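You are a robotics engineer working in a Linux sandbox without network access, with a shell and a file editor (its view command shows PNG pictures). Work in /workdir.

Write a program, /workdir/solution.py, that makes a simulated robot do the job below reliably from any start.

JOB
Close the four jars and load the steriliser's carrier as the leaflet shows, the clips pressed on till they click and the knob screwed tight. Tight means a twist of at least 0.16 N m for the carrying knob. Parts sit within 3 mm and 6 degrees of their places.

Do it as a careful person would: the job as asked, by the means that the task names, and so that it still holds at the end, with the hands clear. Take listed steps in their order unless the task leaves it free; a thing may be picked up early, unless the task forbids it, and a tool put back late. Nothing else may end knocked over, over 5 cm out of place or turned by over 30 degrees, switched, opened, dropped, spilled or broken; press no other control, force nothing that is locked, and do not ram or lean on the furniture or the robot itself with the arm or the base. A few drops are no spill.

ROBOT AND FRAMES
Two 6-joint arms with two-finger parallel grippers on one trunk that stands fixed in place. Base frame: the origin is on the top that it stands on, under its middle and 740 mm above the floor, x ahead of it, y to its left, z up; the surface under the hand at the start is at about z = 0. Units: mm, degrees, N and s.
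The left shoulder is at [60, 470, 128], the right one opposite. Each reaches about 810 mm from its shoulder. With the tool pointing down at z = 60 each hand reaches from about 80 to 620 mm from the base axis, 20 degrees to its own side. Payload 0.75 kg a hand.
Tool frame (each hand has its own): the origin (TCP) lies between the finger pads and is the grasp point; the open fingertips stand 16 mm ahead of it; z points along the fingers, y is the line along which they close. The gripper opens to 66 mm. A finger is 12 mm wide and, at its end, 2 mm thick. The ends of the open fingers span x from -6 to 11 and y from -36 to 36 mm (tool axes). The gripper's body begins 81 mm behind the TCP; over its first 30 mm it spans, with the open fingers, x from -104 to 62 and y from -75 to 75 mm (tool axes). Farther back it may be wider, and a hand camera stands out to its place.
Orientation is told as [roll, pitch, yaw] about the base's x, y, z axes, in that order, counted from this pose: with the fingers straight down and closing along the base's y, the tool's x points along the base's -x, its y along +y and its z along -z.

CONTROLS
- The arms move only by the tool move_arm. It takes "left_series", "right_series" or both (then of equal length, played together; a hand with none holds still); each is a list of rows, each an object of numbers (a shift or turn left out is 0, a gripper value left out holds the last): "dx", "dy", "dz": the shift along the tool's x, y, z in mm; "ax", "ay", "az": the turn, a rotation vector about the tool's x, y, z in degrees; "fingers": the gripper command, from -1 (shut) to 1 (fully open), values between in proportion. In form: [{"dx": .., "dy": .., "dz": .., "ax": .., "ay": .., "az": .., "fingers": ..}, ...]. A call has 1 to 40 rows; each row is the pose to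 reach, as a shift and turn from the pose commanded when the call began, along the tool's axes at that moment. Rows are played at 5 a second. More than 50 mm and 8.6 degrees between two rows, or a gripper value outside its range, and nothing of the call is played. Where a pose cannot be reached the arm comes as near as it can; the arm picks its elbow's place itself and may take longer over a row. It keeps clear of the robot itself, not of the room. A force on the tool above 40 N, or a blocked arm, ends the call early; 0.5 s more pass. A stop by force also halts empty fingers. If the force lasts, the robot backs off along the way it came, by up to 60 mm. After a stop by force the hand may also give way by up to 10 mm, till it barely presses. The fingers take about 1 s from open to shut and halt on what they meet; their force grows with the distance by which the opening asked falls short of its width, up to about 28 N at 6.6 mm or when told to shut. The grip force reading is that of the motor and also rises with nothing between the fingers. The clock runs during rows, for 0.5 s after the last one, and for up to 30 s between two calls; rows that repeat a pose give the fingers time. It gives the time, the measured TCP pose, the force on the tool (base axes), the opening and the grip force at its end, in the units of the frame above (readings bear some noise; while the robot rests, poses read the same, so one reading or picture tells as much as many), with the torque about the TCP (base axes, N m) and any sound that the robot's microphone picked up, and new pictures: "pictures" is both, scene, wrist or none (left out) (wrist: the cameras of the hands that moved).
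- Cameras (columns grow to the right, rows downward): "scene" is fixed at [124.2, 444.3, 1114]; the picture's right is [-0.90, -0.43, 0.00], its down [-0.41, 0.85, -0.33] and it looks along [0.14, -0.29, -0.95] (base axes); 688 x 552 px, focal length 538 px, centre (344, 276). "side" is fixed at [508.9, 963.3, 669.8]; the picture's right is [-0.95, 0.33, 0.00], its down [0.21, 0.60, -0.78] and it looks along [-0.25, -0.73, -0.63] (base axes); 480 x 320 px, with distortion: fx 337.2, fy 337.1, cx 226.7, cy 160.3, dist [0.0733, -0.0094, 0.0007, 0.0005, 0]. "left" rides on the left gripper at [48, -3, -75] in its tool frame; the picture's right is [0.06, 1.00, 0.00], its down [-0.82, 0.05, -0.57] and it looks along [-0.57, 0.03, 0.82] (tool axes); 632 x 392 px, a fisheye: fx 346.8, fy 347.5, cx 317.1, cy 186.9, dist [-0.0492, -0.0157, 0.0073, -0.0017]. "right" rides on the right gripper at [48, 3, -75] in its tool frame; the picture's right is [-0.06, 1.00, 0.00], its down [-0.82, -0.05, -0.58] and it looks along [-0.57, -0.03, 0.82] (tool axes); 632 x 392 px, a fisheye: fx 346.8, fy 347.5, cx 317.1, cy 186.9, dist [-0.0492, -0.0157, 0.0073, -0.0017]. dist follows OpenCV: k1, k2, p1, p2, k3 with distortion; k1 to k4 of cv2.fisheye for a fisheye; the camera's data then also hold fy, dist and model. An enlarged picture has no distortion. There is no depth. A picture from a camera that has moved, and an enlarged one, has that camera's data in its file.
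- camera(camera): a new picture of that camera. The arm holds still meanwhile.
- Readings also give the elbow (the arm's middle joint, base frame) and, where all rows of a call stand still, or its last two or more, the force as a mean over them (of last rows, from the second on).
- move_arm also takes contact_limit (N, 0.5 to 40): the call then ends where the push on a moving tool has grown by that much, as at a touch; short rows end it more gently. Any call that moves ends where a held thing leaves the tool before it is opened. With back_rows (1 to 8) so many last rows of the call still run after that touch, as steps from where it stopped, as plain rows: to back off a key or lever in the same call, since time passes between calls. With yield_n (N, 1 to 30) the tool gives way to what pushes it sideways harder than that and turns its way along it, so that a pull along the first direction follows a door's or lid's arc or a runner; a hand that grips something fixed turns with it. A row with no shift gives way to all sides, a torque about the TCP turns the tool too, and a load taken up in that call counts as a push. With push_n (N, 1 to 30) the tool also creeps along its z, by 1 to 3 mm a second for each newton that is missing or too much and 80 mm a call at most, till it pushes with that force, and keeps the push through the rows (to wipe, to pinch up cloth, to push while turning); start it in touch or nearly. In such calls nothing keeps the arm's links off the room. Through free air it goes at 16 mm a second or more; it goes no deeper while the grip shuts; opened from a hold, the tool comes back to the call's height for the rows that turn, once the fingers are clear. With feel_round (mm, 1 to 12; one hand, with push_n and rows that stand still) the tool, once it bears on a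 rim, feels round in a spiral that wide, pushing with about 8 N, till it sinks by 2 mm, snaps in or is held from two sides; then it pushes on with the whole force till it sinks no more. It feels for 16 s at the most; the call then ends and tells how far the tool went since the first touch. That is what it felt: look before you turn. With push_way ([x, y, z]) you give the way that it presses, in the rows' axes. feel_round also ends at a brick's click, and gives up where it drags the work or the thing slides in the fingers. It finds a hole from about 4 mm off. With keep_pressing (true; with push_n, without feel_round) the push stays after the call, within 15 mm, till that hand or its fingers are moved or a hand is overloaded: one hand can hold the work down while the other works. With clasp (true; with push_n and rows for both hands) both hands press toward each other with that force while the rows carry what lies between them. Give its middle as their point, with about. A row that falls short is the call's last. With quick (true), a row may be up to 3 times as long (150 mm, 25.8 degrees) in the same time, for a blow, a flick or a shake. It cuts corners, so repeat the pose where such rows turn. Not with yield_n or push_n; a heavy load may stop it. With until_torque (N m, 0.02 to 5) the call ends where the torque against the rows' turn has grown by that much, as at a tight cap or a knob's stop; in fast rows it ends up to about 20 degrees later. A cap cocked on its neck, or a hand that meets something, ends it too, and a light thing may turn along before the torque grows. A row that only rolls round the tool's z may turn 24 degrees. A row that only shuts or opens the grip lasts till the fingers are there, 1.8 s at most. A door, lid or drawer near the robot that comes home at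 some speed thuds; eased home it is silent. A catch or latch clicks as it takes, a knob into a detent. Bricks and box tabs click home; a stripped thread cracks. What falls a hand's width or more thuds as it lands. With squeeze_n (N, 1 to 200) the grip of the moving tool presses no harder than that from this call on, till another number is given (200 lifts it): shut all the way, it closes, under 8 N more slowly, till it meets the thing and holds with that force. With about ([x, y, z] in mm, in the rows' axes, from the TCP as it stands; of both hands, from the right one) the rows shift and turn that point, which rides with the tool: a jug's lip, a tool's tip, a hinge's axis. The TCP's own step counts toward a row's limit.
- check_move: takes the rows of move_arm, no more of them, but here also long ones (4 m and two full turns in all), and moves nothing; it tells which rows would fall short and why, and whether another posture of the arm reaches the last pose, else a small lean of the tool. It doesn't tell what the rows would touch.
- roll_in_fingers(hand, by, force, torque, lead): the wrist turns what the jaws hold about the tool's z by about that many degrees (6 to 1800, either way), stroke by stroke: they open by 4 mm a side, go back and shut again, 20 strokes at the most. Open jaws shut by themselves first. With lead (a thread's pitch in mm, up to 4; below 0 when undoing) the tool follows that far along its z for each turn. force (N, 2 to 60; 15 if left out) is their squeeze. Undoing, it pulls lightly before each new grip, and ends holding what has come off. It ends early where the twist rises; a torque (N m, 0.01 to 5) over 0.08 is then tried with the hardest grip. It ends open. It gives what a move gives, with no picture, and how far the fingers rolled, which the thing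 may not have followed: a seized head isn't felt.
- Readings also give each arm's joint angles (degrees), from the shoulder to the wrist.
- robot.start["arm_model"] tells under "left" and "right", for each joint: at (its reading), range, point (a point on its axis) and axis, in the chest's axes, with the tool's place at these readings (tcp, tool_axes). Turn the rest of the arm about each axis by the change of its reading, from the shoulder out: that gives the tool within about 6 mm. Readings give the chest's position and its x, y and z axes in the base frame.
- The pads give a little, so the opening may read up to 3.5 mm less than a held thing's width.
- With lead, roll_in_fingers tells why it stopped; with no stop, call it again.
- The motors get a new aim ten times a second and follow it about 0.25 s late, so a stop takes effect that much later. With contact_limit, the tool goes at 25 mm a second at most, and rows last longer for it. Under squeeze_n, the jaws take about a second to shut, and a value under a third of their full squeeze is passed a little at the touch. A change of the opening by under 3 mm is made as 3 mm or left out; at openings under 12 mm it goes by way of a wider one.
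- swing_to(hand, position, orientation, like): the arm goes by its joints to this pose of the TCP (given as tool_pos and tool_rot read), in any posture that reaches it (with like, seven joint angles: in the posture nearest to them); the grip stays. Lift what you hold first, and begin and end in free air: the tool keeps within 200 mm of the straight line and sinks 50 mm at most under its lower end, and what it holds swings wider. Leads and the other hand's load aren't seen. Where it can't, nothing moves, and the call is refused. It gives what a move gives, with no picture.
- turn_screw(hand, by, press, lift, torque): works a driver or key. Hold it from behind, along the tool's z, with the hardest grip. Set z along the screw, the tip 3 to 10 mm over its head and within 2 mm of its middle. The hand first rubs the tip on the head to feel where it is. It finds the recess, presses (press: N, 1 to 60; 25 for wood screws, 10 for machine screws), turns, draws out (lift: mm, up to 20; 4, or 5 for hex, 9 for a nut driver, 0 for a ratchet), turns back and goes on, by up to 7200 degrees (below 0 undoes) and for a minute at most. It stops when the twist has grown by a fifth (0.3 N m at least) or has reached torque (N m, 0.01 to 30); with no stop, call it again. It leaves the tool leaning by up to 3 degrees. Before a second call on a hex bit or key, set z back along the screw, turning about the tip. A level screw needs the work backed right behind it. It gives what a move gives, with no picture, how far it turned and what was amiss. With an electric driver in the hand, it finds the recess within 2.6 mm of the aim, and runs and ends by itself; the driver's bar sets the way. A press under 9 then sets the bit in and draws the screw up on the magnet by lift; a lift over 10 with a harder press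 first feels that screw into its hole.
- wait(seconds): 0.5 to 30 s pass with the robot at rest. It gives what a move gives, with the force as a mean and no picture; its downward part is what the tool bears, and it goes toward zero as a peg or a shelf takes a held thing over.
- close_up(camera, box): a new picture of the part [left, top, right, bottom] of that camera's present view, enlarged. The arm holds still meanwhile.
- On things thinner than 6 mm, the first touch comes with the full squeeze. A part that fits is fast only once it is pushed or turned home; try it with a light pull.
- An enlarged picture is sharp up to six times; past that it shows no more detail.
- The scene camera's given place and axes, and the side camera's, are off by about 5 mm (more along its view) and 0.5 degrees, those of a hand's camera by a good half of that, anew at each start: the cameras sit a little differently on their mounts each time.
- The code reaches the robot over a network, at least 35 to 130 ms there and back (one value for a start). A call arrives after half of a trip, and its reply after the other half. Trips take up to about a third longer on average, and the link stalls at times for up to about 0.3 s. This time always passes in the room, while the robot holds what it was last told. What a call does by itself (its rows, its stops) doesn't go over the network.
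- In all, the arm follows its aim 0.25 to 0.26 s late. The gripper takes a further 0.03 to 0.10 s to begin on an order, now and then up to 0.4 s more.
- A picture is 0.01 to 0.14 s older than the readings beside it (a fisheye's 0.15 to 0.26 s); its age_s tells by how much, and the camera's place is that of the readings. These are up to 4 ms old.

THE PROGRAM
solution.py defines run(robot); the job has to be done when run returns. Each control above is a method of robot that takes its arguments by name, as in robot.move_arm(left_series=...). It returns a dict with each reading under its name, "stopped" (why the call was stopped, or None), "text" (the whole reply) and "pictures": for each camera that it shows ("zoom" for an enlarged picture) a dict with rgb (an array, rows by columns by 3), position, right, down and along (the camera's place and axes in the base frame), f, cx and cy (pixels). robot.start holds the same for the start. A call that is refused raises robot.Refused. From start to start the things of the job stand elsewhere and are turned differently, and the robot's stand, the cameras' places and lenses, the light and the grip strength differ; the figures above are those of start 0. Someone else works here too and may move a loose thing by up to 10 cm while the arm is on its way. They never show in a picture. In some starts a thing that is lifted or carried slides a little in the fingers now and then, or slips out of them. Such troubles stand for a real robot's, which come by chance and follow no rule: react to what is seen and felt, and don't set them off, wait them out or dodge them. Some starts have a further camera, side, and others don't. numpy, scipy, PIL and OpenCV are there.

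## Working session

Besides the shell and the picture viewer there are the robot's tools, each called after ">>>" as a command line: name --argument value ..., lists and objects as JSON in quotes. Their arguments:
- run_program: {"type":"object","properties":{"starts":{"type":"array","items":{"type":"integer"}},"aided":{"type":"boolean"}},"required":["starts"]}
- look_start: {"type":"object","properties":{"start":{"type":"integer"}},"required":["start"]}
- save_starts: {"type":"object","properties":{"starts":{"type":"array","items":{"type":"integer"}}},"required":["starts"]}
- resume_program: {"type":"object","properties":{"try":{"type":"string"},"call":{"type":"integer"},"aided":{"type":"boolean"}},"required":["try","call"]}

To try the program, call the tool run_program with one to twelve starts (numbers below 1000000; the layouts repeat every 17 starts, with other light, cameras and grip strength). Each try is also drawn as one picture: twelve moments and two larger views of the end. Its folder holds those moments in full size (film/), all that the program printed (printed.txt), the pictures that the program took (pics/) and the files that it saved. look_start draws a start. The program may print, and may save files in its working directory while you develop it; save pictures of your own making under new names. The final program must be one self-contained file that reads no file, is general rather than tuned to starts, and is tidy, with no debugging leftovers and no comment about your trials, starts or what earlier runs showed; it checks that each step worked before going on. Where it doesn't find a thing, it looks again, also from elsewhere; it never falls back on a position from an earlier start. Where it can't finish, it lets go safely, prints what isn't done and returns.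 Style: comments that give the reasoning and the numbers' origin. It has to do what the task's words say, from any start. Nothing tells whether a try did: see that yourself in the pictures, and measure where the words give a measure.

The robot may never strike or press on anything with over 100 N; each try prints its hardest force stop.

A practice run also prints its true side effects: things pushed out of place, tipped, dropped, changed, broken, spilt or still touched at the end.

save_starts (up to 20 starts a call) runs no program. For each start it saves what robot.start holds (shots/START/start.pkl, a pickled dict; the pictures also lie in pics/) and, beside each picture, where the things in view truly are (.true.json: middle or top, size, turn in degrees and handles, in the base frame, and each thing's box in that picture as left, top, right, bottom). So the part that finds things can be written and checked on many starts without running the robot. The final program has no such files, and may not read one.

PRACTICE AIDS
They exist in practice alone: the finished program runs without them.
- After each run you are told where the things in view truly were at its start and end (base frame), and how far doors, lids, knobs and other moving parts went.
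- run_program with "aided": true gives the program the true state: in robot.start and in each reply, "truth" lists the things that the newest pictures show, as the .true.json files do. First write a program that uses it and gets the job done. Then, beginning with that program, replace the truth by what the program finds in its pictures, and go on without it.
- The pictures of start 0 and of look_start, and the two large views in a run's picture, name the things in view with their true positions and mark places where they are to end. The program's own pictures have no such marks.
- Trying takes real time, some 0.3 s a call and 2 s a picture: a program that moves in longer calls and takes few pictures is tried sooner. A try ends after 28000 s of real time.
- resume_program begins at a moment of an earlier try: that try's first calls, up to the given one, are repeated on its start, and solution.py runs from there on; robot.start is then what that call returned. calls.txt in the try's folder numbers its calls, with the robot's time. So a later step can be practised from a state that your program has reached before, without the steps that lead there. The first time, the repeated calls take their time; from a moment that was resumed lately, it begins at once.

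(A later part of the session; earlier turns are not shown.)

```bash
cd /workdir && cat src/c_arm.py src/d_room.py
```

```text
# ---------------------------------------------------------------------------------------------
# Arms
# ---------------------------------------------------------------------------------------------

# Link lengths and joint ranges as robot.start["arm_model"] gives them. Joints are counted here so
# that both arms share one chain; MIRROR turns them into the left arm's readings.
SHOULDERS = {"left": shift(60, 470, 128), "right": shift(60, -470, 128)}
MIRROR = {"left": np.array([-1, 1, 1, -1, 1, -1]), "right": np.ones(6)}
ELBOW_OFFSET, UPPER_ARM, FOREARM, HAND_LENGTH = 59.55, 300.0, 300.0, 200.0
ELBOW_CRANK = np.degrees(np.arctan2(ELBOW_OFFSET, UPPER_ARM))      # the elbow's reading with the arm straight
FINGERS_DOWN = turn("y", 180)       # the tool pose that reads as roll = pitch = yaw = 0
FULL_OPENING = 66.0

# The joints are kept some degrees inside their ranges, which leaves room for the lead of the aim.
# The elbow is also kept from stretching out and the wrist from straightening, where a small move
# of the tool takes a large one of the joints.
JOINT_LOW = np.array([-165, -95, 26, -160, 14, -166])
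JOINT_HIGH = np.array([165, 64, 168, 160, 120, 166])

STIFFNESS = np.array([1.5, 4.6, 4.2, 1.5, 3.0, 1.5])    # N m per degree, from pressing on the table

# Rough link masses (kg). They only give the shape of the gravity load; its effect is learnt.
UPPER_ARM_MASS, FOREARM_MASS, HAND_MASS = 0.8, 0.95, 1.1
MOST_LOAD = 12.0    # N m of these; with 0.8 more the shoulder's motor no longer raises a jar


def chain(joints):
    """The poses of the upper arm, forearm and tool, seen from the shoulder."""
    q = np.moveaxis(np.asarray(joints, float), -1, 0)
    upper = turn("z", q[0]) @ turn("y", q[1])
    fore = upper @ shift(ELBOW_OFFSET, 0, UPPER_ARM) @ turn("y", q[2] - 90)
    wrist = fore @ shift(FOREARM) @ turn("x", q[3]) @ turn("y", q[4]) @ turn("x", q[5])
    return upper, fore, wrist @ shift(HAND_LENGTH) @ turn("y", 90)


def solve_chain(tool):
    """The joints, elbow up and wrist bent down, for tool poses seen from the shoulder.

    Out of reach the elbow comes out straight, which JOINT_LOW rules out.
    """
    wrist = tool[..., :3, 3] - HAND_LENGTH * tool[..., :3, 2]
    upper = np.hypot(ELBOW_OFFSET, UPPER_ARM)
    bend = np.arccos(np.clip((length(wrist) ** 2 - upper ** 2 - FOREARM ** 2) / (2 * upper * FOREARM), -1, 1))
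    rise = (np.arctan2(length(wrist[..., :2]), wrist[..., 2])
            - np.arctan2(FOREARM * np.sin(bend), upper + FOREARM * np.cos(bend)))
    waist, shoulder, elbow = bearing(wrist), np.degrees(rise) - ELBOW_CRANK, np.degrees(bend) + ELBOW_CRANK
    rest = turn("y", 90 - shoulder - elbow) @ turn("z", -waist) @ tool @ turn("y", -90)
    hand = np.degrees([np.arctan2(rest[..., 1, 0], -rest[..., 2, 0]),
                       np.arccos(np.clip(rest[..., 0, 0], -1, 1)),
                       np.arctan2(rest[..., 0, 1], rest[..., 0, 2])])
    return np.stack([waist, shoulder, elbow, *hand], -1)


def gravity_load(joints):
    """The torque (N m) that the arm's own weight puts on each joint."""
    upper, fore, tool = chain(joints)
    elbow, wrist = fore[..., :3, 3], tool[..., :3, 3] - HAND_LENGTH * tool[..., :3, 2]
    hand = wrist + 0.42 * HAND_LENGTH * tool[..., :3, 2]
    forearm = 0.4 * elbow + 0.6 * wrist
    on_wrist = HAND_MASS * (hand - wrist)
    on_elbow = HAND_MASS * (hand - elbow) + FOREARM_MASS * (forearm - elbow)
    on_shoulder = HAND_MASS * hand + FOREARM_MASS * forearm + UPPER_ARM_MASS * 0.7 * elbow
    pitch_axis = (fore @ turn("x", np.asarray(joints)[..., 3]))[..., :3, 1]
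    levers = [(on_shoulder, upper[..., :3, 1]), (on_elbow, upper[..., :3, 1]),
              (on_wrist, fore[..., :3, 0]), (on_wrist, pitch_axis)]
    loads = [np.sum(np.cross(lever, [0, 0, -9.81e-3]) * axis, -1) for lever, axis in levers]
    return np.stack([0 * loads[0], *loads, 0 * loads[0]], -1)


def jacobian(joints):
    """The tool's shift and turn (rows) for one degree of each joint (columns)."""
    return gap(chain(joints + 0.01 * np.eye(6))[2], chain(joints)[2]).T / 0.01


def resample(path, pace, gentle=False):
    """A path of joints in even steps of the tool, with short ones at its ends if gentle."""
    tools = chain(path)[2]
    steps = gap(tools[1:], tools[:-1])
    # A row may be 50 mm or 8.6 degrees long, so a degree counts for 5.8 mm. The drag of a nearly
    # straight elbow reads as a large force on the tool, so there its degrees count for much more.
    bend = np.radians(np.clip((path[1:, 2] + path[:-1, 2]) / 2 - ELBOW_CRANK, 12, 90))
    # A shoulder that is close to its limit rises only slowly.
    strain = np.clip(gravity_load(path[1:])[:, 1] - MOST_LOAD + 2.5, 0, 3.5)
    sizes = [length(steps[:, :3]), 5.8 * length(steps[:, 3:]), 2.5 * np.abs(np.diff(path[:, 2])) / np.sin(bend) ** 2,
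             -13 * strain * np.diff(path[:, 1])]
    way = np.cumsum([0, *np.max(sizes, 0) + 1e-6])
    ends = [0.2, 0.55] if gentle and way[-1] > 3 * pace else []
    marks = np.cumsum([0, *ends, *np.ones(int(way[-1] / pace - 2 * sum(ends)) + 1), *ends[::-1]])
    return np.transpose([np.interp(marks / marks[-1], way / way[-1], joint) for joint in path.T])


class Lead:
    """How far each joint's aim must lie beyond the place where the joint is to come to rest.

    A soft joint hangs under its load and stops short by its friction, which grows with the load
    and depends on the side that it comes from. A Kalman filter learns these three parts, and a
    fourth that holds only nearby, from every free move.
    """

    # Rows that are repeated scatter by this much at the tool (mm and degrees).
    SCATTER = np.array([0.8, 0.8, 1.4, 0.2, 0.2, 0.15])

    def __init__(self):
        # First guesses, from stepping each joint to and fro.
        self.weights = grid([0], [0.15] * 6, [0], [0])
        self.weights[1:3] = [-0.1, 0.3, 0.04, 0], [-0.09, 0.15, 0.04, 0]
        self.weights[3:5, 0] = -0.45, -0.25
        self.doubt = np.diag(np.tile([0.08, 0.12, 0.04, 0.1], 6) ** 2)

    @staticmethod
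    def terms(joints, sides):
        load = gravity_load(joints)
        return np.stack([load, sides, sides * np.abs(load), np.ones_like(load)], -1)

    def expect(self, joints, sides):
        return np.sum(self.terms(joints, sides) * self.weights, -1)

    def learn(self, joints, sides, lead, travel, scatter=1.0):
        drift = min(0.01 + 0.003 * travel, 0.08)
        self.doubt += np.diag(np.tile([0, drift / 5, 0, drift], 6) ** 2)
        moved = sides != 0
        terms = (np.eye(6)[:, :, None] * self.terms(joints, sides)).reshape(6, 24)[moved]
        scatter = (np.linalg.pinv(jacobian(joints)) * self.SCATTER * scatter)[moved]
        noise = scatter @ scatter.T + 0.03 ** 2 * np.eye(len(scatter))
        gain = self.doubt @ terms.T @ np.linalg.inv(terms @ self.doubt @ terms.T + noise)
        self.weights += (gain @ (lead[moved] - terms @ self.weights.ravel())).reshape(6, 4)
        self.doubt -= gain @ terms @ self.doubt


class Arm:
    """One arm with its hand camera. Joints are always those that the motors read."""

    # The readings' error, found by calibration: an offset and a flex under load (degrees per N m)
    # for each joint, then shift and turn of the shoulder and of the camera on the hand.
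    OFFSET, FLEX, BASE, MOUNT = slice(0, 6), slice(6, 12), slice(12, 18), slice(18, 24)
    # What this make of arm has in common, and how far one arm may differ from that.
    USUAL = np.array([0, -0.1, 0.25, 0, 0, 0, 0, 0, -0.06, -0.08, -0.02, 0, *[0] * 12])
    SPREAD = np.array([1, 0.6, 0.6, 3, 3, 3, 0.01, 0.03, 0.07, 0.07, 0.07, 0.01,
                       10, 10, 2, 0.3, 0.3, 0.3, 3, 3, 3, 0.35, 0.35, 0.35])

    def __init__(self, robot, side):
        self.robot, self.side = robot, side
        self.lens = View(robot.start["pictures"][side])
        self.mount = inverse(self.read_pose(robot.start)) @ self.lens.pose
        self.errors = self.USUAL.copy()
        self.lead = Lead()
        self.aim = None         # the commanded joints; None while they are not known
        self.goal = None        # the joints at which it was last to settle
        self.sides = None       # and the sense in which each of them came there
        self.heard = ""         # the sounds during its moves
        self.take(robot.start)

    # ----- where the arm is

    def read_pose(self, reply):
        pose = shift(*reply[self.side + "_tool_pos"])
        pose[:3, :3] = Rotation.from_euler("xyz", reply[self.side + "_tool_rot"], degrees=True).as_matrix()
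        return pose @ FINGERS_DOWN

    def read_joints(self, pose):
        return solve_chain(inverse(SHOULDERS[self.side]) @ pose)

    def take(self, reply):
        self.reply = reply
        self.joints = self.read_joints(self.read_pose(reply))
        self.opening = reply[self.side + "_grip_width"]
        self.heard += reply.get("heard") or ""
        # A row that falls short is not told as a stop, but it ends the call all the same.
        self.stopped = "a row was out of reach" if "out of reach" in reply.get("text", "") else reply.get("stopped")

    def links(self, joints, errors=None):
        """The true poses of the upper arm, forearm and tool for these joint readings."""
        errors = self.errors if errors is None else errors
        true = joints + errors[..., self.OFFSET] + errors[..., self.FLEX] * gravity_load(joints)
        base = SHOULDERS[self.side] @ to_pose(errors[..., self.BASE])
        return [base @ link for link in chain(true)]

    def tool(self, joints=None):
        return self.links(self.joints if joints is None else joints)[2]

    def camera(self, joints, errors=None):
        errors = self.errors if errors is None else errors
        return self.links(joints, errors)[2] @ nudge(self.mount, errors[..., self.MOUNT])

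    def solve(self, tool):
        """The joint readings at which the tool truly has this pose."""
        base = SHOULDERS[self.side] @ to_pose(self.errors[self.BASE])
        joints = solve_chain(inverse(base) @ tool) - self.errors[self.OFFSET]
        return joints - self.errors[self.FLEX] * gravity_load(joints)

    @staticmethod
    def allows(joints):
        return np.all((joints >= JOINT_LOW) & (joints <= JOINT_HIGH), -1)

    def without_fingers(self, view, opening):
        levels = [16, -20, -58]
        spans = np.transpose([*finger_outline(opening, levels), levels])
        corners = np.vstack([grid(span[:2], span[2:4], span[4:]) for span in spans])
        view = view.at(self.camera(self.joints))
        for side in (1, -1):
            view.hide(apply(self.tool(), corners * [1, side, 1]), 0.02 * view.focal[0])
        return view

    def picture(self, points=None, margin=25):
        """An enlarged picture of these points, or else the whole view, with the fingers masked."""
        self.take(self.robot.wait(seconds=0.5))     # the picture is up to 0.26 s old
        if points is None:
            shot = self.robot.camera(camera=self.side)["pictures"][self.side]
        else:
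            box = self.lens.at(self.camera(self.joints)).box_round(points, margin, 1.0)
            shot = self.robot.close_up(camera=self.side, box=box)["pictures"]["zoom"]
        return self.without_fingers(View(shot), self.opening)

    # ----- moving

    def swing(self, aim):
        """Set the joints' aims outright. Rows meet their pose only to about 1 mm; this repeats to 0.3."""
        pose = SHOULDERS[self.side] @ chain(aim)[2]
        angles = Rotation.from_matrix((pose @ FINGERS_DOWN)[:3, :3]).as_euler("xyz", degrees=True)
        like = np.insert(aim * MIRROR[self.side], 2, 0.0)
        try:
            self.take(self.robot.swing_to(hand=self.side, position=pose[:3, 3].tolist(),
                                          orientation=angles.tolist(), like=like.tolist()))
        except self.robot.Refused:
            if self.aim is None:
                raise Trouble(f"the {self.side} arm cannot take up its aim") from None
            self.send(resample(np.array([self.aim, aim]), 6)[1:])
        self.aim = None if self.stopped else aim
        return self.stopped

    def anchor(self):
        """Make the commanded pose known: rows are relative to it, and a stop changes it."""
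        aim = self.joints + self.lead.expect(self.joints, np.zeros(6))
        self.swing(aim)
        self.aim = aim

    def send(self, aims, fingers=None, **options):
        """Play one row for each aim. Tells why the robot stopped early, if it did."""
        tools = chain(np.vstack([self.aim, aims]))[2]
        rows = [dict(zip(("dx", "dy", "dz", "ax", "ay", "az"), row.tolist()))
                for row in to_six(inverse(tools[0]) @ tools[1:])]
        if fingers is not None:
            rows = [dict(row, fingers=fingers) for row in rows]
        try:
            self.take(self.robot.move_arm(**{self.side + "_series": rows}, **options))
        except self.robot.Refused as refusal:
            self.aim = None
            raise Trouble(f"a move of the {self.side} arm was refused: {refusal}") from None
        self.aim = None if self.stopped else aims[-1]
        return self.stopped

    def follow(self, path, pace=40.0, learn=True, **options):
        """Run along a path of joints, at about pace mm a row, with each joint's lead added."""
        if self.aim is None:
            self.anchor()
        path = resample(np.vstack([self.joints, path]), pace, gentle=True)
        sides = np.zeros_like(path)
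        for i in range(1, len(path)):
            # A joint that has next to no way left is not worth turning back.
            needed = np.abs(path[i - 1:] - path[i - 1]).max(0) > 0.05
            sides[i] = np.where(needed, np.sign(path[i] - path[i - 1]), sides[i - 1])
        aims = np.vstack([self.aim, (path + self.lead.expect(path, sides))[1:]])
        # Where a joint turns back its lead jumps, which can make a row too long.
        aims = np.vstack([resample(aims[i:i + 2], 47)[1:] for i in range(len(aims) - 1)] + [aims[-1]])
        # Calls are short enough for their turn to stay under half a circle.
        for part in np.array_split(aims, (len(aims) - 1) // 22 + 1):
            if self.send(part, **options):
                return self.stopped
        if learn:
            # Only a joint that has come a fair way from one side shows its friction.
            sides = sides[-1] * (np.abs(path[-4:] - path[-1]).max(0) > 0.25)
            self.learn(sides, np.abs(path[-1] - path[0]).sum())
        return None

    def learn(self, sides, travel, scatter=1.0):
        """Learn from the lead that a move has left. Beyond 3.5 degrees it is no friction, but an obstacle."""
        lead = self.aim - self.joints
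        if np.abs(lead - self.lead.expect(self.joints, sides)).max() > 1.5: log('SURPRISE',lead-self.lead.expect(self.joints, sides),self.joints)  # DEV
        if np.abs(lead - self.lead.expect(self.joints, sides)).max() > 3.5:
            self.anchor()
            raise Trouble(f"the {self.side} arm is held up")
        self.lead.learn(self.joints, sides, lead, travel, scatter)

    def go(self, path, pace=40.0):
        """Follow a path through free air."""
        stopped = self.follow(path, pace)
        if stopped:
            raise Trouble(f"the {self.side} arm was stopped: {stopped}")

    def line(self, tool):
        """The joints along the straight line from the tool's present pose to this one."""
        start = self.tool()
        return self.solve(nudge(start, np.linspace(0, 1, 9)[1:, None] * gap(tool, start)))

    def settle(self, tool, point, away, within, tries=6):
        """Bring a point that rides with the tool to its place, coming from the direction away.

        Tiny corrections are lost in the joints' friction, so each try backs every joint off by
        about half a degree and comes in afresh, with the lead learnt from the try before.
        """
        self.goal = self.solve(tool)
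        back = self.solve(nudge(tool, [*(7 * away), 0, 0, 0])) - self.goal
        back[[0, 3]] = 0.4, -0.6    # waist and forearm roll, in the senses that cancel at the tool
        back = np.copysign(np.maximum(np.abs(back), 0.4), back)
        for done in range(tries):
            for joints in (self.goal + back, self.goal):
                way = joints - self.joints
                self.sides = np.sign(way)
                self.swing(joints + self.lead.expect(joints, self.sides))
                self.check_free(self.tool(joints), point, 9)
                self.learn(self.sides * (np.abs(way) > 0.2), np.abs(way).sum(), 0.4)
            log('  settle',self.miss(tool, point))  # DEV
            if length(self.miss(tool, point) / within) < 1 + 0.12 * done:
                break

    def check_free(self, tool, point, lag):
        if self.stopped or length(self.miss(tool, point)) > lag:
            raise Trouble(f"the {self.side} hand has met something")

    def advance(self, tool, catch_up=False):
        """Go on from where the arm has settled. In free air it may also catch up what it lags."""
        start, self.goal = self.joints if catch_up else self.goal, self.solve(tool)
        before = self.lead.expect(start, self.sides)
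        self.sides = np.where(np.abs(self.goal - start) > 0.15, np.sign(self.goal - start), self.sides)
        return self.swing(self.aim + self.goal - start + self.lead.expect(self.goal, self.sides) - before)

    def bear_down(self, force):
        """Add this much (N) to the downward push. Only aiming lower would push outward as well."""
        torques = -force * jacobian(self.joints)[2] * np.degrees(1e-3)
        return self.swing(self.aim + torques / STIFFNESS)

    def roll(self, by, pace, **options):
        """Turn the last joint alone, by pace degrees a row."""
        angles = np.linspace(0, by, int(abs(by) / pace) + 2)[1:]
        return self.send(self.aim + angles[:, None] * np.eye(6)[5], **options)

    def miss(self, tool, point):
        """How far a point that rides with the tool is from where this pose would have it."""
        return (apply(self.tool(), [point]) - apply(tool, [point]))[0]

    def set_fingers(self, opening, squeeze=200):
        if self.aim is None:
            self.anchor()
        self.send(np.tile(self.aim, (3, 1)), float(2 * opening / FULL_OPENING - 1), squeeze_n=squeeze)


# ---------------------------------------------------------------------------------------------
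# Keeping clear of things
# ---------------------------------------------------------------------------------------------

def block(x, y, top, radius=0.0, half=(0.0, 0.0), yaw=0.0):
    """An obstacle that stands on the table: a rectangle widened by a radius, up to a height."""
    return np.array([x, y, yaw, *half, radius, top], float)


# The trunk's pole and foot and the arms' feet, measured in the scene pictures, and the space behind
# the pole, which the robot keeps its arms out of.
ROBOT_BLOCKS = [block(0, 0, 1200, 25), block(0, 0, 60, 55), block(-130, 0, 1200, 40, (50, 80))] + [
    part for y in (470, -470) for part in (block(60, y, 25, 105), block(60, y, 165, 65))]


def finger_outline(opening, levels):
    """For each level (tool z) the finger's span in x and its inner and outer y.

    Measured in close-ups that one hand took of the other: the fingers are wedges whose inner
    faces part by 4 degrees toward the hand.
    """
    half = opening / 2
    return (np.interp(levels, [-58, -40, 16], [-26, -18.7, -1.7]),
            np.interp(levels, [-58, -20, 16], [29, 16, 8.2]),
            half + np.interp(levels, [-80, 16], [7, 0]),
            half + np.interp(levels, [-60, -20, 16], [28, 15.2, 1.85]))


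def hand_balls(opening):
    """Balls (x, y, z, radius) in the tool frame that cover the hand, margin included.

    The margin grows from the fingertips, which the hand camera guides, to the hand's body.
    """
    levels = np.array([16, 9, 0, -10, -22, -34, -46, -58, -70])
    balls = [grid(np.linspace(left, right, 3 if z > -5 else 5), [-outer, -inner, inner, outer], z,
                  np.interp(z, [-58, 16], [3.5, 0.8]))
             for z, left, right, inner, outer in zip(levels, *finger_outline(opening, levels))]
    balls += [grid([-18, 0, 18], np.linspace(-66, 66, 9), [-92], [15]),        # the fingers' rail
              grid([34, 50], [0], [-85], [17]),                                # the camera
              grid([-101, -88, -72], [-11, 11], [-110, -132], [18]),           # the box opposite it
              grid([0], [0], [-135, -165, -200], [48])]                        # motor and wrist
    return np.vstack(balls)


def carried(pose, balls):
    """Balls taken along by a pose, or by each pose of a stack."""
    centres = apply(pose, balls[:, :3])
    return np.concatenate([centres, np.broadcast_to(balls[:, 3:], centres.shape[:-1] + (1,))], -1)


def beside(x, y, obstacle):
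    """How far these places are from a block, seen from above; below 0 inside it."""
    middle_x, middle_y, yaw, half_x, half_y, rounding, _ = obstacle
    cos, sin = np.cos(np.radians(yaw)), np.sin(np.radians(yaw))
    u = np.abs(cos * (x - middle_x) + sin * (y - middle_y)) - half_x
    v = np.abs(cos * (y - middle_y) - sin * (x - middle_x)) - half_y
    return np.hypot(np.maximum(u, 0), np.maximum(v, 0)) + np.minimum(np.maximum(u, v), 0) - rounding


def clearance(balls, blocks, enough=40.0):
    """The least gap between each set of balls and the blocks or the table, up to enough."""
    x, y, z, radius = np.moveaxis(balls, -1, 0)
    gaps = np.minimum(z - radius, enough)
    for obstacle in blocks:
        middle_x, middle_y, _, half_x, half_y, rounding, top = obstacle
        span = np.hypot(half_x, half_y) + rounding + enough + radius.max(initial=0)
        if x.size and x.min() - span < middle_x < x.max() + span and y.min() - span < middle_y < y.max() + span:
            near = (z - radius < top + enough) & (np.abs(x - middle_x) < span) & (np.abs(y - middle_y) < span)
            aside, above = beside(x[near], y[near], obstacle), z[near] - top
            outside = np.hypot(np.maximum(aside, 0), np.maximum(above, 0))
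            gaps[near] = np.minimum(gaps[near], outside + np.minimum(np.maximum(aside, above), 0) - radius[near])
    return gaps.min(-1)


def arm_clearance(arm, joints, balls, blocks, enough=40.0):
    """The clearance of the forearm, and of balls that ride with the tool, at each posture."""
    _, fore, tool = arm.links(joints)
    forearm = grid(np.linspace(0, 270, 10), [0], [0], [38])
    return clearance(np.concatenate([carried(tool, balls), carried(fore, forearm)], -2), blocks, enough)


def travel(joints):
    """The length of a joint move, in steps of 2 degrees of the arm or 6 of the wrist."""
    return np.max(np.abs(joints) / [2, 2, 2, 6, 6, 6], -1)


def between(*postures):
    return np.vstack([np.linspace(a, b, int(travel(b - a)) + 2)[1:] for a, b in zip(postures, postures[1:])])


def lowest(tool, balls):
    return np.min(apply(tool, balls[:, :3])[..., 2] - balls[:, 3], -1)


def ways_out(arm, joints, balls):
    """The posture itself, and others that are lifted to various heights, drawn in and swung aside."""
    height, reach, aside = grid([110, 175, 225, 280], [600, 380], [0, -8, 8]).T
    tool = arm.tool(joints)
    rise = np.maximum(height - lowest(tool, balls), 0)
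    wrist = tool[:3, 3] - HAND_LENGTH * tool[:3, 2] - SHOULDERS[arm.side][:3, 3]
    room = np.minimum(reach, np.sqrt(np.maximum(595 ** 2 - (wrist[2] + rise) ** 2, 1)))     # 595: the elbow's limit
    pull = wrist[:2, None] * (np.minimum(1, room / length(wrist[:2])) - 1)
    lifted = arm.solve(shift(*pull, rise) @ tool)
    lifted[np.abs(lifted - joints)[:, [3, 5]].max(1) > 60, 3:] = joints[3:]     # rather than flip the wrist
    lifted[:, 0] += aside
    # A stretched arm cannot rise without drawing in, unless it lets the hand tip up with it.
    tipped = joints - grid([0], [7, 14, 24], [0, -8], [0], [0], [0])
    return np.vstack([joints, np.clip([*lifted, *tipped], JOINT_LOW, JOINT_HIGH)])


def route(arm, goal, balls, blocks):
    """A path to the goal posture: straight if that is free, else up, across and down."""
    ends = np.array([arm.joints, goal])
    tips, floors, gaps = arm.tool(ends)[:, :3, 3], lowest(arm.tool(ends), balls), arm_clearance(arm, ends, balls, blocks)

    def risk(path):
        # On the way the arm trails its path by a centimetre or two, so it needs 28 mm, and it stays
        # above a jar's height in case one has been moved. Near the ends it only has to gain room.
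        tools = arm.tool(path)
        far = length(tools[..., None, :3, 3] - tips)
        need = np.minimum(28, np.min(gaps + 0.15 * far, -1) - 1)
        short = (need - arm_clearance(arm, path, balls, blocks)) / np.maximum(need, 2)
        low = np.minimum(95, np.min(floors + 0.6 * far, -1) - 25) - lowest(tools, balls)
        return np.where(short.max(-1) < 0.7, 60 * short.max(-1).clip(0) + low.max(-1).clip(0), np.inf)

    if risk(between(*ends)) == 0:
        return between(*ends)
    outs, ins = (ways_out(arm, end, balls) for end in ends)
    out_costs, in_costs = (travel(ways - end) + risk(np.linspace(end, ways, 16, axis=1))
                           for end, ways in zip(ends, (outs, ins)))
    bounds = out_costs[:, None] + travel(outs[:, None] - ins) + in_costs
    best, least = None, np.inf
    for i, j in zip(*np.unravel_index(np.argsort(bounds, None), bounds.shape)):
        if bounds[i, j] >= least:
            break
        cost = bounds[i, j] + risk(between(outs[i], ins[j]))
        if cost < least:
            best, least = between(ends[0], outs[i], ins[j], goal), cost
    if best is None:
        raise Trouble(f"no free way for the {arm.side} arm")
    return best
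```

```bash
cd /workdir && cat dev/lib.py dev/rec.py && ls runs | tail -12 && grep -E "TROUBLE|plan|EXAMINE|found|BRING|look_around" runs/037_start223/out.txt | cut -c1-260 | head -80
```

```text
import pickle,glob,sys,time,os
from PIL import Image
exec(''.join(open(f).read() for f in sorted(glob.glob('/workdir/src/[a-z]_*.py'))))
np.set_printoptions(suppress=True,precision=2,linewidth=220)
def load(d): return pickle.load(open(d+'/rec.pkl','rb'))
def rpy(p,r):
    T=shift(*p);T[:3,:3]=Rotation.from_euler('xyz',r,degrees=True).as_matrix();return T@FINGERS_DOWN
def dots(view,P,im=None,sc=1,col=(255,0,0),r=1):
    if im is None: im=cv2.resize(view.rgb,None,fx=sc,fy=sc,interpolation=cv2.INTER_CUBIC)
    sc=im.shape[1]/view.rgb.shape[1]
    for u in view.pixels(P):
        if np.all(np.abs(u)<5000): cv2.circle(im,(int((u[0]+.5)*sc*8-4),int((u[1]+.5)*sc*8-4)),int(8*r),col,-1,cv2.LINE_AA,3)
    return im
def sheet(ims,f,cols,w=None):
    if w: ims=[cv2.resize(i,(w,int(i.shape[0]*w/i.shape[1])),interpolation=cv2.INTER_AREA) for i in ims]
    H=max(i.shape[0] for i in ims);W=max(i.shape[1] for i in ims);o=np.zeros((H*((len(ims)-1)//cols+1),W*cols,3),np.uint8)
    for k,i in enumerate(ims): o[k//cols*H:k//cols*H+i.shape[0],k%cols*W:k%cols*W+i.shape[1]]=i if i.ndim==3 else i[...,None]
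    Image.fromarray(o).save(f)
def stitched(S):
    v=View(S['scene']);big=np.zeros((552*3,688*3,3),np.uint8);c=v.centre*3
    for t in S['tiles']:
        w=View(t);k=3*v.focal[0]/w.focal[0];x,y=np.rint((c-k*w.centre)/3).astype(int).clip(0)
        g=v.rgb[y:y+184,x:x+229].mean()/w.rgb.mean()
        cv2.warpAffine(np.clip(w.rgb*g,0,255).astype(np.uint8),np.array([[k,0,c[0]-k*w.centre[0]],[0,k,c[1]-k*w.centre[1]]]),big.shape[1::-1],big,cv2.INTER_LINEAR,cv2.BORDER_TRANSPARENT)
    return View(dict(S['scene'],rgb=big,f=v.focal[0]*3,cx=c[0],cy=c[1]))
def log(*a): print(*a)
SAVE={}
def views(run,lo=0,hi=1e9):
    out=[]
    def each():
        if not os.path.exists(f'/workdir/runs/{run}/views.pkl'): yield from load('/workdir/runs/'+run)[2]['views'];return
        with open(f'/workdir/runs/{run}/views.pkl','rb') as f:
            while f.peek(1): yield pickle.load(f)
    for call,d,pose,pil in each():
        if not lo<=call<=hi: continue
        v=object.__new__(View);v.__dict__.update(d);v.rgb=cv2.imdecode(d['rgb'],1);v.layers={}
        v.hidden=np.unpackbits(d['hidden'])[:v.rgb.shape[0]*v.rgb.shape[1]].reshape(v.rgb.shape[:2])>0
        out.append((call,v,pose,pil))
    return out
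import json
def pic(f):
    d=json.load(open(f+'.json'));d['rgb']=np.array(Image.open(f+'.png').convert('RGB'));return d
def loadsnap(f):
    class U(pickle.Unpickler):
        def persistent_load(s,p): return None if p[0]=='robot' else globals()[p[1]] if p[0]=='class' else (lambda k:HANDLING[k] if p[0]=='handling' else k)(next(k for k in KINDS if k.name==p[1]))
    job=U(open(f,'rb')).load()
    for v in [job.scene]+[a.lens for a in job.arms]: v.layers={}
    return job
def show(*a,**k): pass
def unpack(d):
    v=object.__new__(View);v.__dict__.update(d);v.rgb=cv2.imdecode(d['rgb'],1);v.layers={}
    v.hidden=np.unpackbits(d['hidden'])[:v.rgb.shape[0]*v.rgb.shape[1]].reshape(v.rgb.shape[:2])>0
    return v


# ---- development harness (not part of the solution)
import pickle as _pk, time as _tm, traceback as _tb
np.set_printoptions(suppress=True,precision=2,linewidth=220)
def _strip(r):
    if not isinstance(r,dict): return r
    r=dict(r)
    if r.get('pictures'): r['pictures']={k:{a:b for a,b in v.items() if a!='rgb'} for k,v in r['pictures'].items()}
    return r
class _Rec:
    def __init__(s,robot):
        s._r=robot;s.start=robot.start;s.Refused=robot.Refused;s.calls=[];s.truth=robot.start.get('truth')
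    def __getattr__(s,name):
        f=getattr(s._r,name)
        def g(**k):
            try: r=f(**k)
            except s.Refused as e:
                s.calls.append((name,k,('refused',str(e))));log('REFUSED',name,str(e)[:300]);raise
            s.calls.append((name,k,_strip(r)))
            if r.get('truth'): s.truth=r['truth']
            if r.get('t',0)>3600 or _tm.process_time()>1400: raise RuntimeError('dev cap')
            return r
        return g
_out=None;_rec=None;_t0=_tm.time();SAVE={}
def log(*a):
    global _out
    if _out is None: _out=open('out.txt','w')
    print(f'[{len(_rec.calls)+_base if _rec else 0}]',*a,file=_out,flush=True)
def show(view,shape,pose,pillars=(),tag=''):
    im=view.rgb.copy();e,c,fr=shape.outline(view,pose,pillars)
    for u,f in zip(view.pixels(apply(pose,e[:,:3])),fr):
        if np.all(np.abs(u)<5000): cv2.circle(im,(int(u[0]*8),int(u[1]*8)),10 if f else 6,(255,0,255) if f else (0,255,255),-1,cv2.LINE_AA,3)
    cv2.putText(im,f'{len(_rec.calls)+_base} {tag}',(5,30),0,1,(255,255,0),2)
    global _n;_n+=1
    cv2.imwrite(f'v{len(_rec.calls)+_base:04d}_{_n:03d}.jpg',im[...,::-1])
    with open('views.pkl','ab') as f: _pk.dump((len(_rec.calls)+_base,pack(view),pose,pillars),f)
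def pack(view): return dict(view.__dict__,layers={},rgb=cv2.imencode('.png',view.rgb)[1],hidden=np.packbits(view.hidden))
_n=0;_base=0
def snap(job):
    K={id(k):k.name for k in KINDS};T={id(t):i for i,t in enumerate(job.things)}
    class P(_pk.Pickler):
        def persistent_id(s,o):
            if isinstance(o,Kind): return ('kind',o.name)
            if isinstance(o,_Rec): return ('robot',)
            if isinstance(o,Handling): return ('handling',next(k.name for k in HANDLING if HANDLING[k] is o))
            if isinstance(o,type) and o.__name__ in globals() and globals()[o.__name__] is o: return ('class',o.__name__)
        def reducer_override(s,o):
            if type(o).__name__ in('Arm','View','Thing','Lead','Job','Hands','Seat','Grip','Load'): return (object.__new__,(type(o),),{k:v for k,v in o.__dict__.items() if k!='layers'})
            return NotImplemented
    with open(f's{len(_rec.calls)+_base:04d}.snap','wb') as f: P(f).dump(job)
def restore(run,call):
    global _base;_base=call
    class U(_pk.Unpickler):
        def persistent_load(s,p): return _rec if p[0]=='robot' else globals()[p[1]] if p[0]=='class' else (lambda k:HANDLING[k] if p[0]=='handling' else k)(next(k for k in KINDS if k.name==p[1]))
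    job=U(open(f'/workdir/runs/{run}/s{call:04d}.snap','rb')).load()
    for v in [job.scene]+[a.lens for a in job.arms]: v.layers={}
    return job
def truth(name,near):
    ts=[t for t in (_rec.truth or []) if name.split()[-1] in t['name']]
    if ts: t=min(ts,key=lambda t:length(np.array(t['centre'])-near));log('   truth',t['name'],t['centre'],t['yaw'],t['tilt'],t['foot_top_z'])
_run=run
def run(robot):
    global _rec
    _rec=_Rec(robot)
    try: _run(_rec)
    except Exception:
        log(_tb.format_exc());print(_tb.format_exc()[-400:])
    finally:
        log('real time',round(_tm.time()-_t0),'cpu',round(_tm.process_time()),'peak',__import__('resource').getrusage(0).ru_maxrss//1024)
        _pk.dump((_strip(robot.start),_rec.calls,SAVE),open('rec.pkl','wb'))
_fresh=_run
def _run(robot):
    if robot.start['t']<1: return _fresh(robot)
    import glob
    for run_,call in RESUME:
        b=restore(run_,call)
        if abs(max(a.reply['t'] for a in b.arms)-robot.start['t'])<12: break
    else: raise RuntimeError('no snap %s'%robot.start['t'])
    for a in b.arms: a.__dict__.setdefault('stopped',None)
    b.__dict__.setdefault('handy',set())
    b.move=None
    if 'resumed' in globals(): return resumed(b)
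    try_to(b.work);b.withdraw();print(b.undone())
036_start205
036_start207
037_start221
037_start223
037_start225
037_start227
037_start229
037_start230
037_start231
037_start232
037_start234
037_start235
[23]   found leaflet ['[678. 272. 130.] 0.41/0.95']
[23]   found stand ['[ 506. -213.   23.] 0.78/0.79']
[23]   found seal ['[ 282. -479.   17.] 0.58/0.93', '[ 282. -395.   17.] 0.59/0.90', '[ 281. -310.   17.] 0.54/0.88', '[ 281. -226.   17.] 0.52/0.88']
[23]   found rack ['[ 287. -353.    2.] 0.22/0.96']
[23]   found cherry jar ['[402. 225.  39.] 0.64/0.46']
[23]   found bean jar ['[202.   5.  39.] 0.70/0.67']
[23]   found mirabelle jar ['[400. 403.  39.] 0.66/0.61']
[23]   found damson jar ['[267. 253.  39.] 0.46/0.50']
[23]   found lid ['[527. 288.   9.] 0.35/0.88', '[171. 259.   9.] 0.25/0.71', '[206. 433.   9.] 0.26/0.51', '[806.  70.   9.] 0.33/0.26']
[23]   found knob ['[ 429. -514.   17.] 0.95/0.84']
[23]   found thermometer ['[ 506. -214.   98.] 0.97/0.96']
[23]   found clip ['[ 169. -150.    7.] 0.36/0.82', '[ 381. -313.    7.] 0.34/0.82', '[ 666. -139.    7.] 0.42/0.79', '[585. -33.   7.] 0.38/0.76']
[95] look_around [206.32 433.02   8.51] ['lid']
[98]   found lid ['[207. 436.   9.] 0.79/0.86']
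[101] look_around [ 120. -600.    0.] ['lid']
[104]   found lid ['[ 187. -449.    9.] 0.26/0.20']
[107] look_around [120. 600.   0.] ['lid']
[110]   found lid []
[113] look_around [ 120. -400.    0.] ['lid']
[116]   found lid ['[ 187. -444.    9.] 0.31/0.23']
[120] look_around [120. 400.   0.] ['lid']
[123]   found lid ['[315. 139.   9.] 0.26/0.33']
[123] look_around [120.   0.   0.] ['lid']
[126]   found lid ['[328. 128.   9.] 0.83/0.89']
[126] BRING OUT clip [584.94 -33.04   6.99] 0.34994959729543507 inf
[126] plan [('left', 4, 45, [110.0, 120.0]), ('left', 11, 30, [439.0, 9.0])] 4.27
[132] TROUBLE the clip is not where it was ['  File "solution.py", line 2035, in look_at', '           ~~~~~~~~~~~~^^^^^^^^^^^^^^^^^^^^^^^^^^^^^', '    raise Lost(thing)']
[137] look_around [584.94 -33.04   0.  ] ['clip']
[141]   found clip ['[ 667. -138.    7.] 0.51/0.65', '[674. -21.   7.] 0.41/0.64', '[673.  70.   7.] 0.20/0.33']
[148] EXAMINE clip [673.62 -21.32   7.  ] {0} [] score 0.54 [664.5  -14.7    5.91  51.13 -95.99 -92.39] 92.45987796973347
[148] EXAMINE clip [673.62 -21.32   7.  ] {0} [14, 30] score 0.54 [664.5  -14.7    5.91  51.13 -95.99 -92.39] 92.45987796973347
[160] EXAMINE clip [673.44  70.35   7.  ] {0, 130, 104, 78, 52, 26} [] score 0.21 [ 652.35   47.1    35.2   -56.15 -170.23   -0.03] 179.24961283149892
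[160] EXAMINE clip [673.44  70.35   7.  ] {0, 130, 104, 78, 52, 26} [14, 30] score 0.34 [ 671.51   47.73   72.02  -37.69 -149.41    6.38] 153.79406750863504
[160]   found clip ['[ 667. -138.    7.] 0.51/0.65', '[674. -21.   7.] 0.41/0.64', '[485.  -4.  17.] 0.43/0.54', '[478. -81.  17.] 0.27/0.53', '[432.  28.   7.] 0.37/0.45', '[447. -81.   7.] 0.32/0.44', '[377.  56.   7.] 0.21/0.38', '[673.  70.   7.] 0.20/0.33
[170] EXAMINE clip [484.62  -3.89  16.9 ] {0, 26} [] score 0.25 [471.95  13.87  31.69  43.69  96.28  96.42] 88.99740997235044
[170] EXAMINE clip [484.62  -3.89  16.9 ] {0, 26} [14, 30] score 0.30 [478.19   8.64   8.95 101.41 132.96  10.3 ] 165.68248846699962
[177] EXAMINE clip [584.94 -33.04   6.99] {0} [] score 0.15 [610.4  -15.19  25.44   1.89   1.05  24.18] 2.1477925515388403
[177] EXAMINE clip [584.94 -33.04   6.99] {0} [14, 30] score 0.16 [604.26  -3.18  36.31 -37.9    4.38 117.02] 31.628968289734868
[194]   found clip ['[ 666. -139.    7.] 0.42/0.80', '[ 169. -150.    7.] 0.36/0.82', '[ 381. -313.    7.] 0.34/0.82', '[673. -22.   7.] 0.37/0.78', '[684.  77.   7.] 0.22/0.44']
[202] EXAMINE clip [684.08  76.93   7.  ] {0, 130, 104, 78, 52, 26} [] score 0.23 [660.21  51.3   79.14   0.18   0.3  155.08] 0.2524243858187196
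[202] EXAMINE clip [684.08  76.93   7.  ] {0, 130, 104, 78, 52, 26} [14, 30] score 0.25 [ 662.72   53.65   72.87  -37.58 -146.55    7.65] 150.91704428147602
[202]   found clip ['[ 666. -139.    7.] 0.42/0.80', '[ 169. -150.    7.] 0.36/0.82', '[ 381. -313.    7.] 0.34/0.82', '[673. -22.   7.] 0.37/0.78', '[340.  46.  17.] 0.22/0.63', '[ 452. -129.   17.] 0.23/0.57', '[ 380. -144.   17.] 0.20/0.58', '[491. -10.   7
[208] EXAMINE clip [339.52  45.98  16.9 ] {0, 26} [] score 0.29 [ 351.18   46.15    2.68 -175.2   -39.39    1.72] 178.82645161787454
[208] EXAMINE clip [339.52  45.98  16.9 ] {0, 26} [14, 30] score 0.33 [334.86  51.08  57.94  -9.88 -25.37  23.71] 27.030106075866495
[213] look_around [ 120. -600.    0.] ['clip']
[216]   found clip ['[ 380. -315.    7.] 0.36/0.58']
[216]   found clip ['[ 380. -315.    7.] 0.36/0.58']
[219] look_around [120. 600.   0.] ['clip']
[222]   found clip []
[222]   found clip []
[225] look_around [ 120. -400.    0.] ['clip']
[228]   found clip ['[ 169. -151.    7.] 0.33/0.69', '[ 381. -315.    7.] 0.35/0.64']
[228]   found clip ['[ 169. -151.    7.] 0.33/0.69', '[ 381. -315.    7.] 0.35/0.64']
[232] look_around [120. 400.   0.] ['clip']
[235]   found clip []
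[235]   found clip []
[235] look_around [120.   0.   0.] ['clip']
[238]   found clip ['[ 168. -150.    7.] 0.42/0.75', '[ 380. -312.    7.] 0.28/0.75']
[238]   found clip ['[ 168. -150.    7.] 0.42/0.75', '[ 380. -312.    7.] 0.28/0.75', '[370.  51.   7.] 0.22/0.44']
[244] EXAMINE clip [369.74  50.94   7.  ] {0, 26} [] score 0.34 [ 346.91   49.77    7.47 -171.9   -46.37    0.66] 177.99896330174894
[244] EXAMINE clip [369.74  50.94   7.  ] {0, 26} [14, 30] score 0.34 [ 346.91   49.77    7.47 -171.9   -46.37    0.66] 177.99896330174894
[248] look_around [ 330. -600.    0.] ['clip']
[251]   found clip ['[ 380. -313.    7.] 0.40/0.63']
[251]   found clip ['[ 380. -313.    7.] 0.40/0.63']
[251] look_around [ 540. -400.    0.] ['clip']
[254]   found clip ['[ 390. -316.    7.] 0.22/0.49']
[254]   found clip ['[ 390. -316.    7.] 0.22/0.49', '[ 353. -136.   17.] 0.30/0.46', '[ 408. -137.    7.] 0.30/0.37']
[260] EXAMINE clip [ 353.16 -135.66   16.9 ] {0, 26} [] score 0.26 [ 343.7  -118.88   13.     53.94  169.94    1.69] 177.98561264828228
[260] EXAMINE clip [ 353.16 -135.66   16.9 ] {0, 26} [14, 30] score 0.28 [ 346.27 -125.62   34.48  -42.47  -12.21  147.21] 32.51838852052581
[266] EXAMINE clip [ 407.93 -137.23    7.  ] {0, 26} [] score 0.24 [ 409.43 -150.08    5.02  177.67   11.96    2.27] 177.59332220163733
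[266] EXAMINE clip [ 407.93 -137.23    7.  ] {0, 26} [14, 30] score 0.25 [ 410.77 -151.83   41.44  167.92   10.79  -39.08] 152.87753105591958
[266] look_around [ 540. -600.    0.] ['clip']
[269]   found clip []
[269]   found clip []
[272] look_around [540. 400.   0.] ['clip']
[275]   found clip []
[275]   found clip []
[275] look_around [540. 200.   0.] ['clip']
[278]   found clip ['[ 665. -139.    7.] 0.30/0.64']
[278]   found clip ['[ 665. -139.    7.] 0.30/0.64', '[491. -63.   7.] 0.32/0.51', '[474.  14.   7.] 0.40/0.45', '[ 457. -111.    7.] 0.30/0.46']
```

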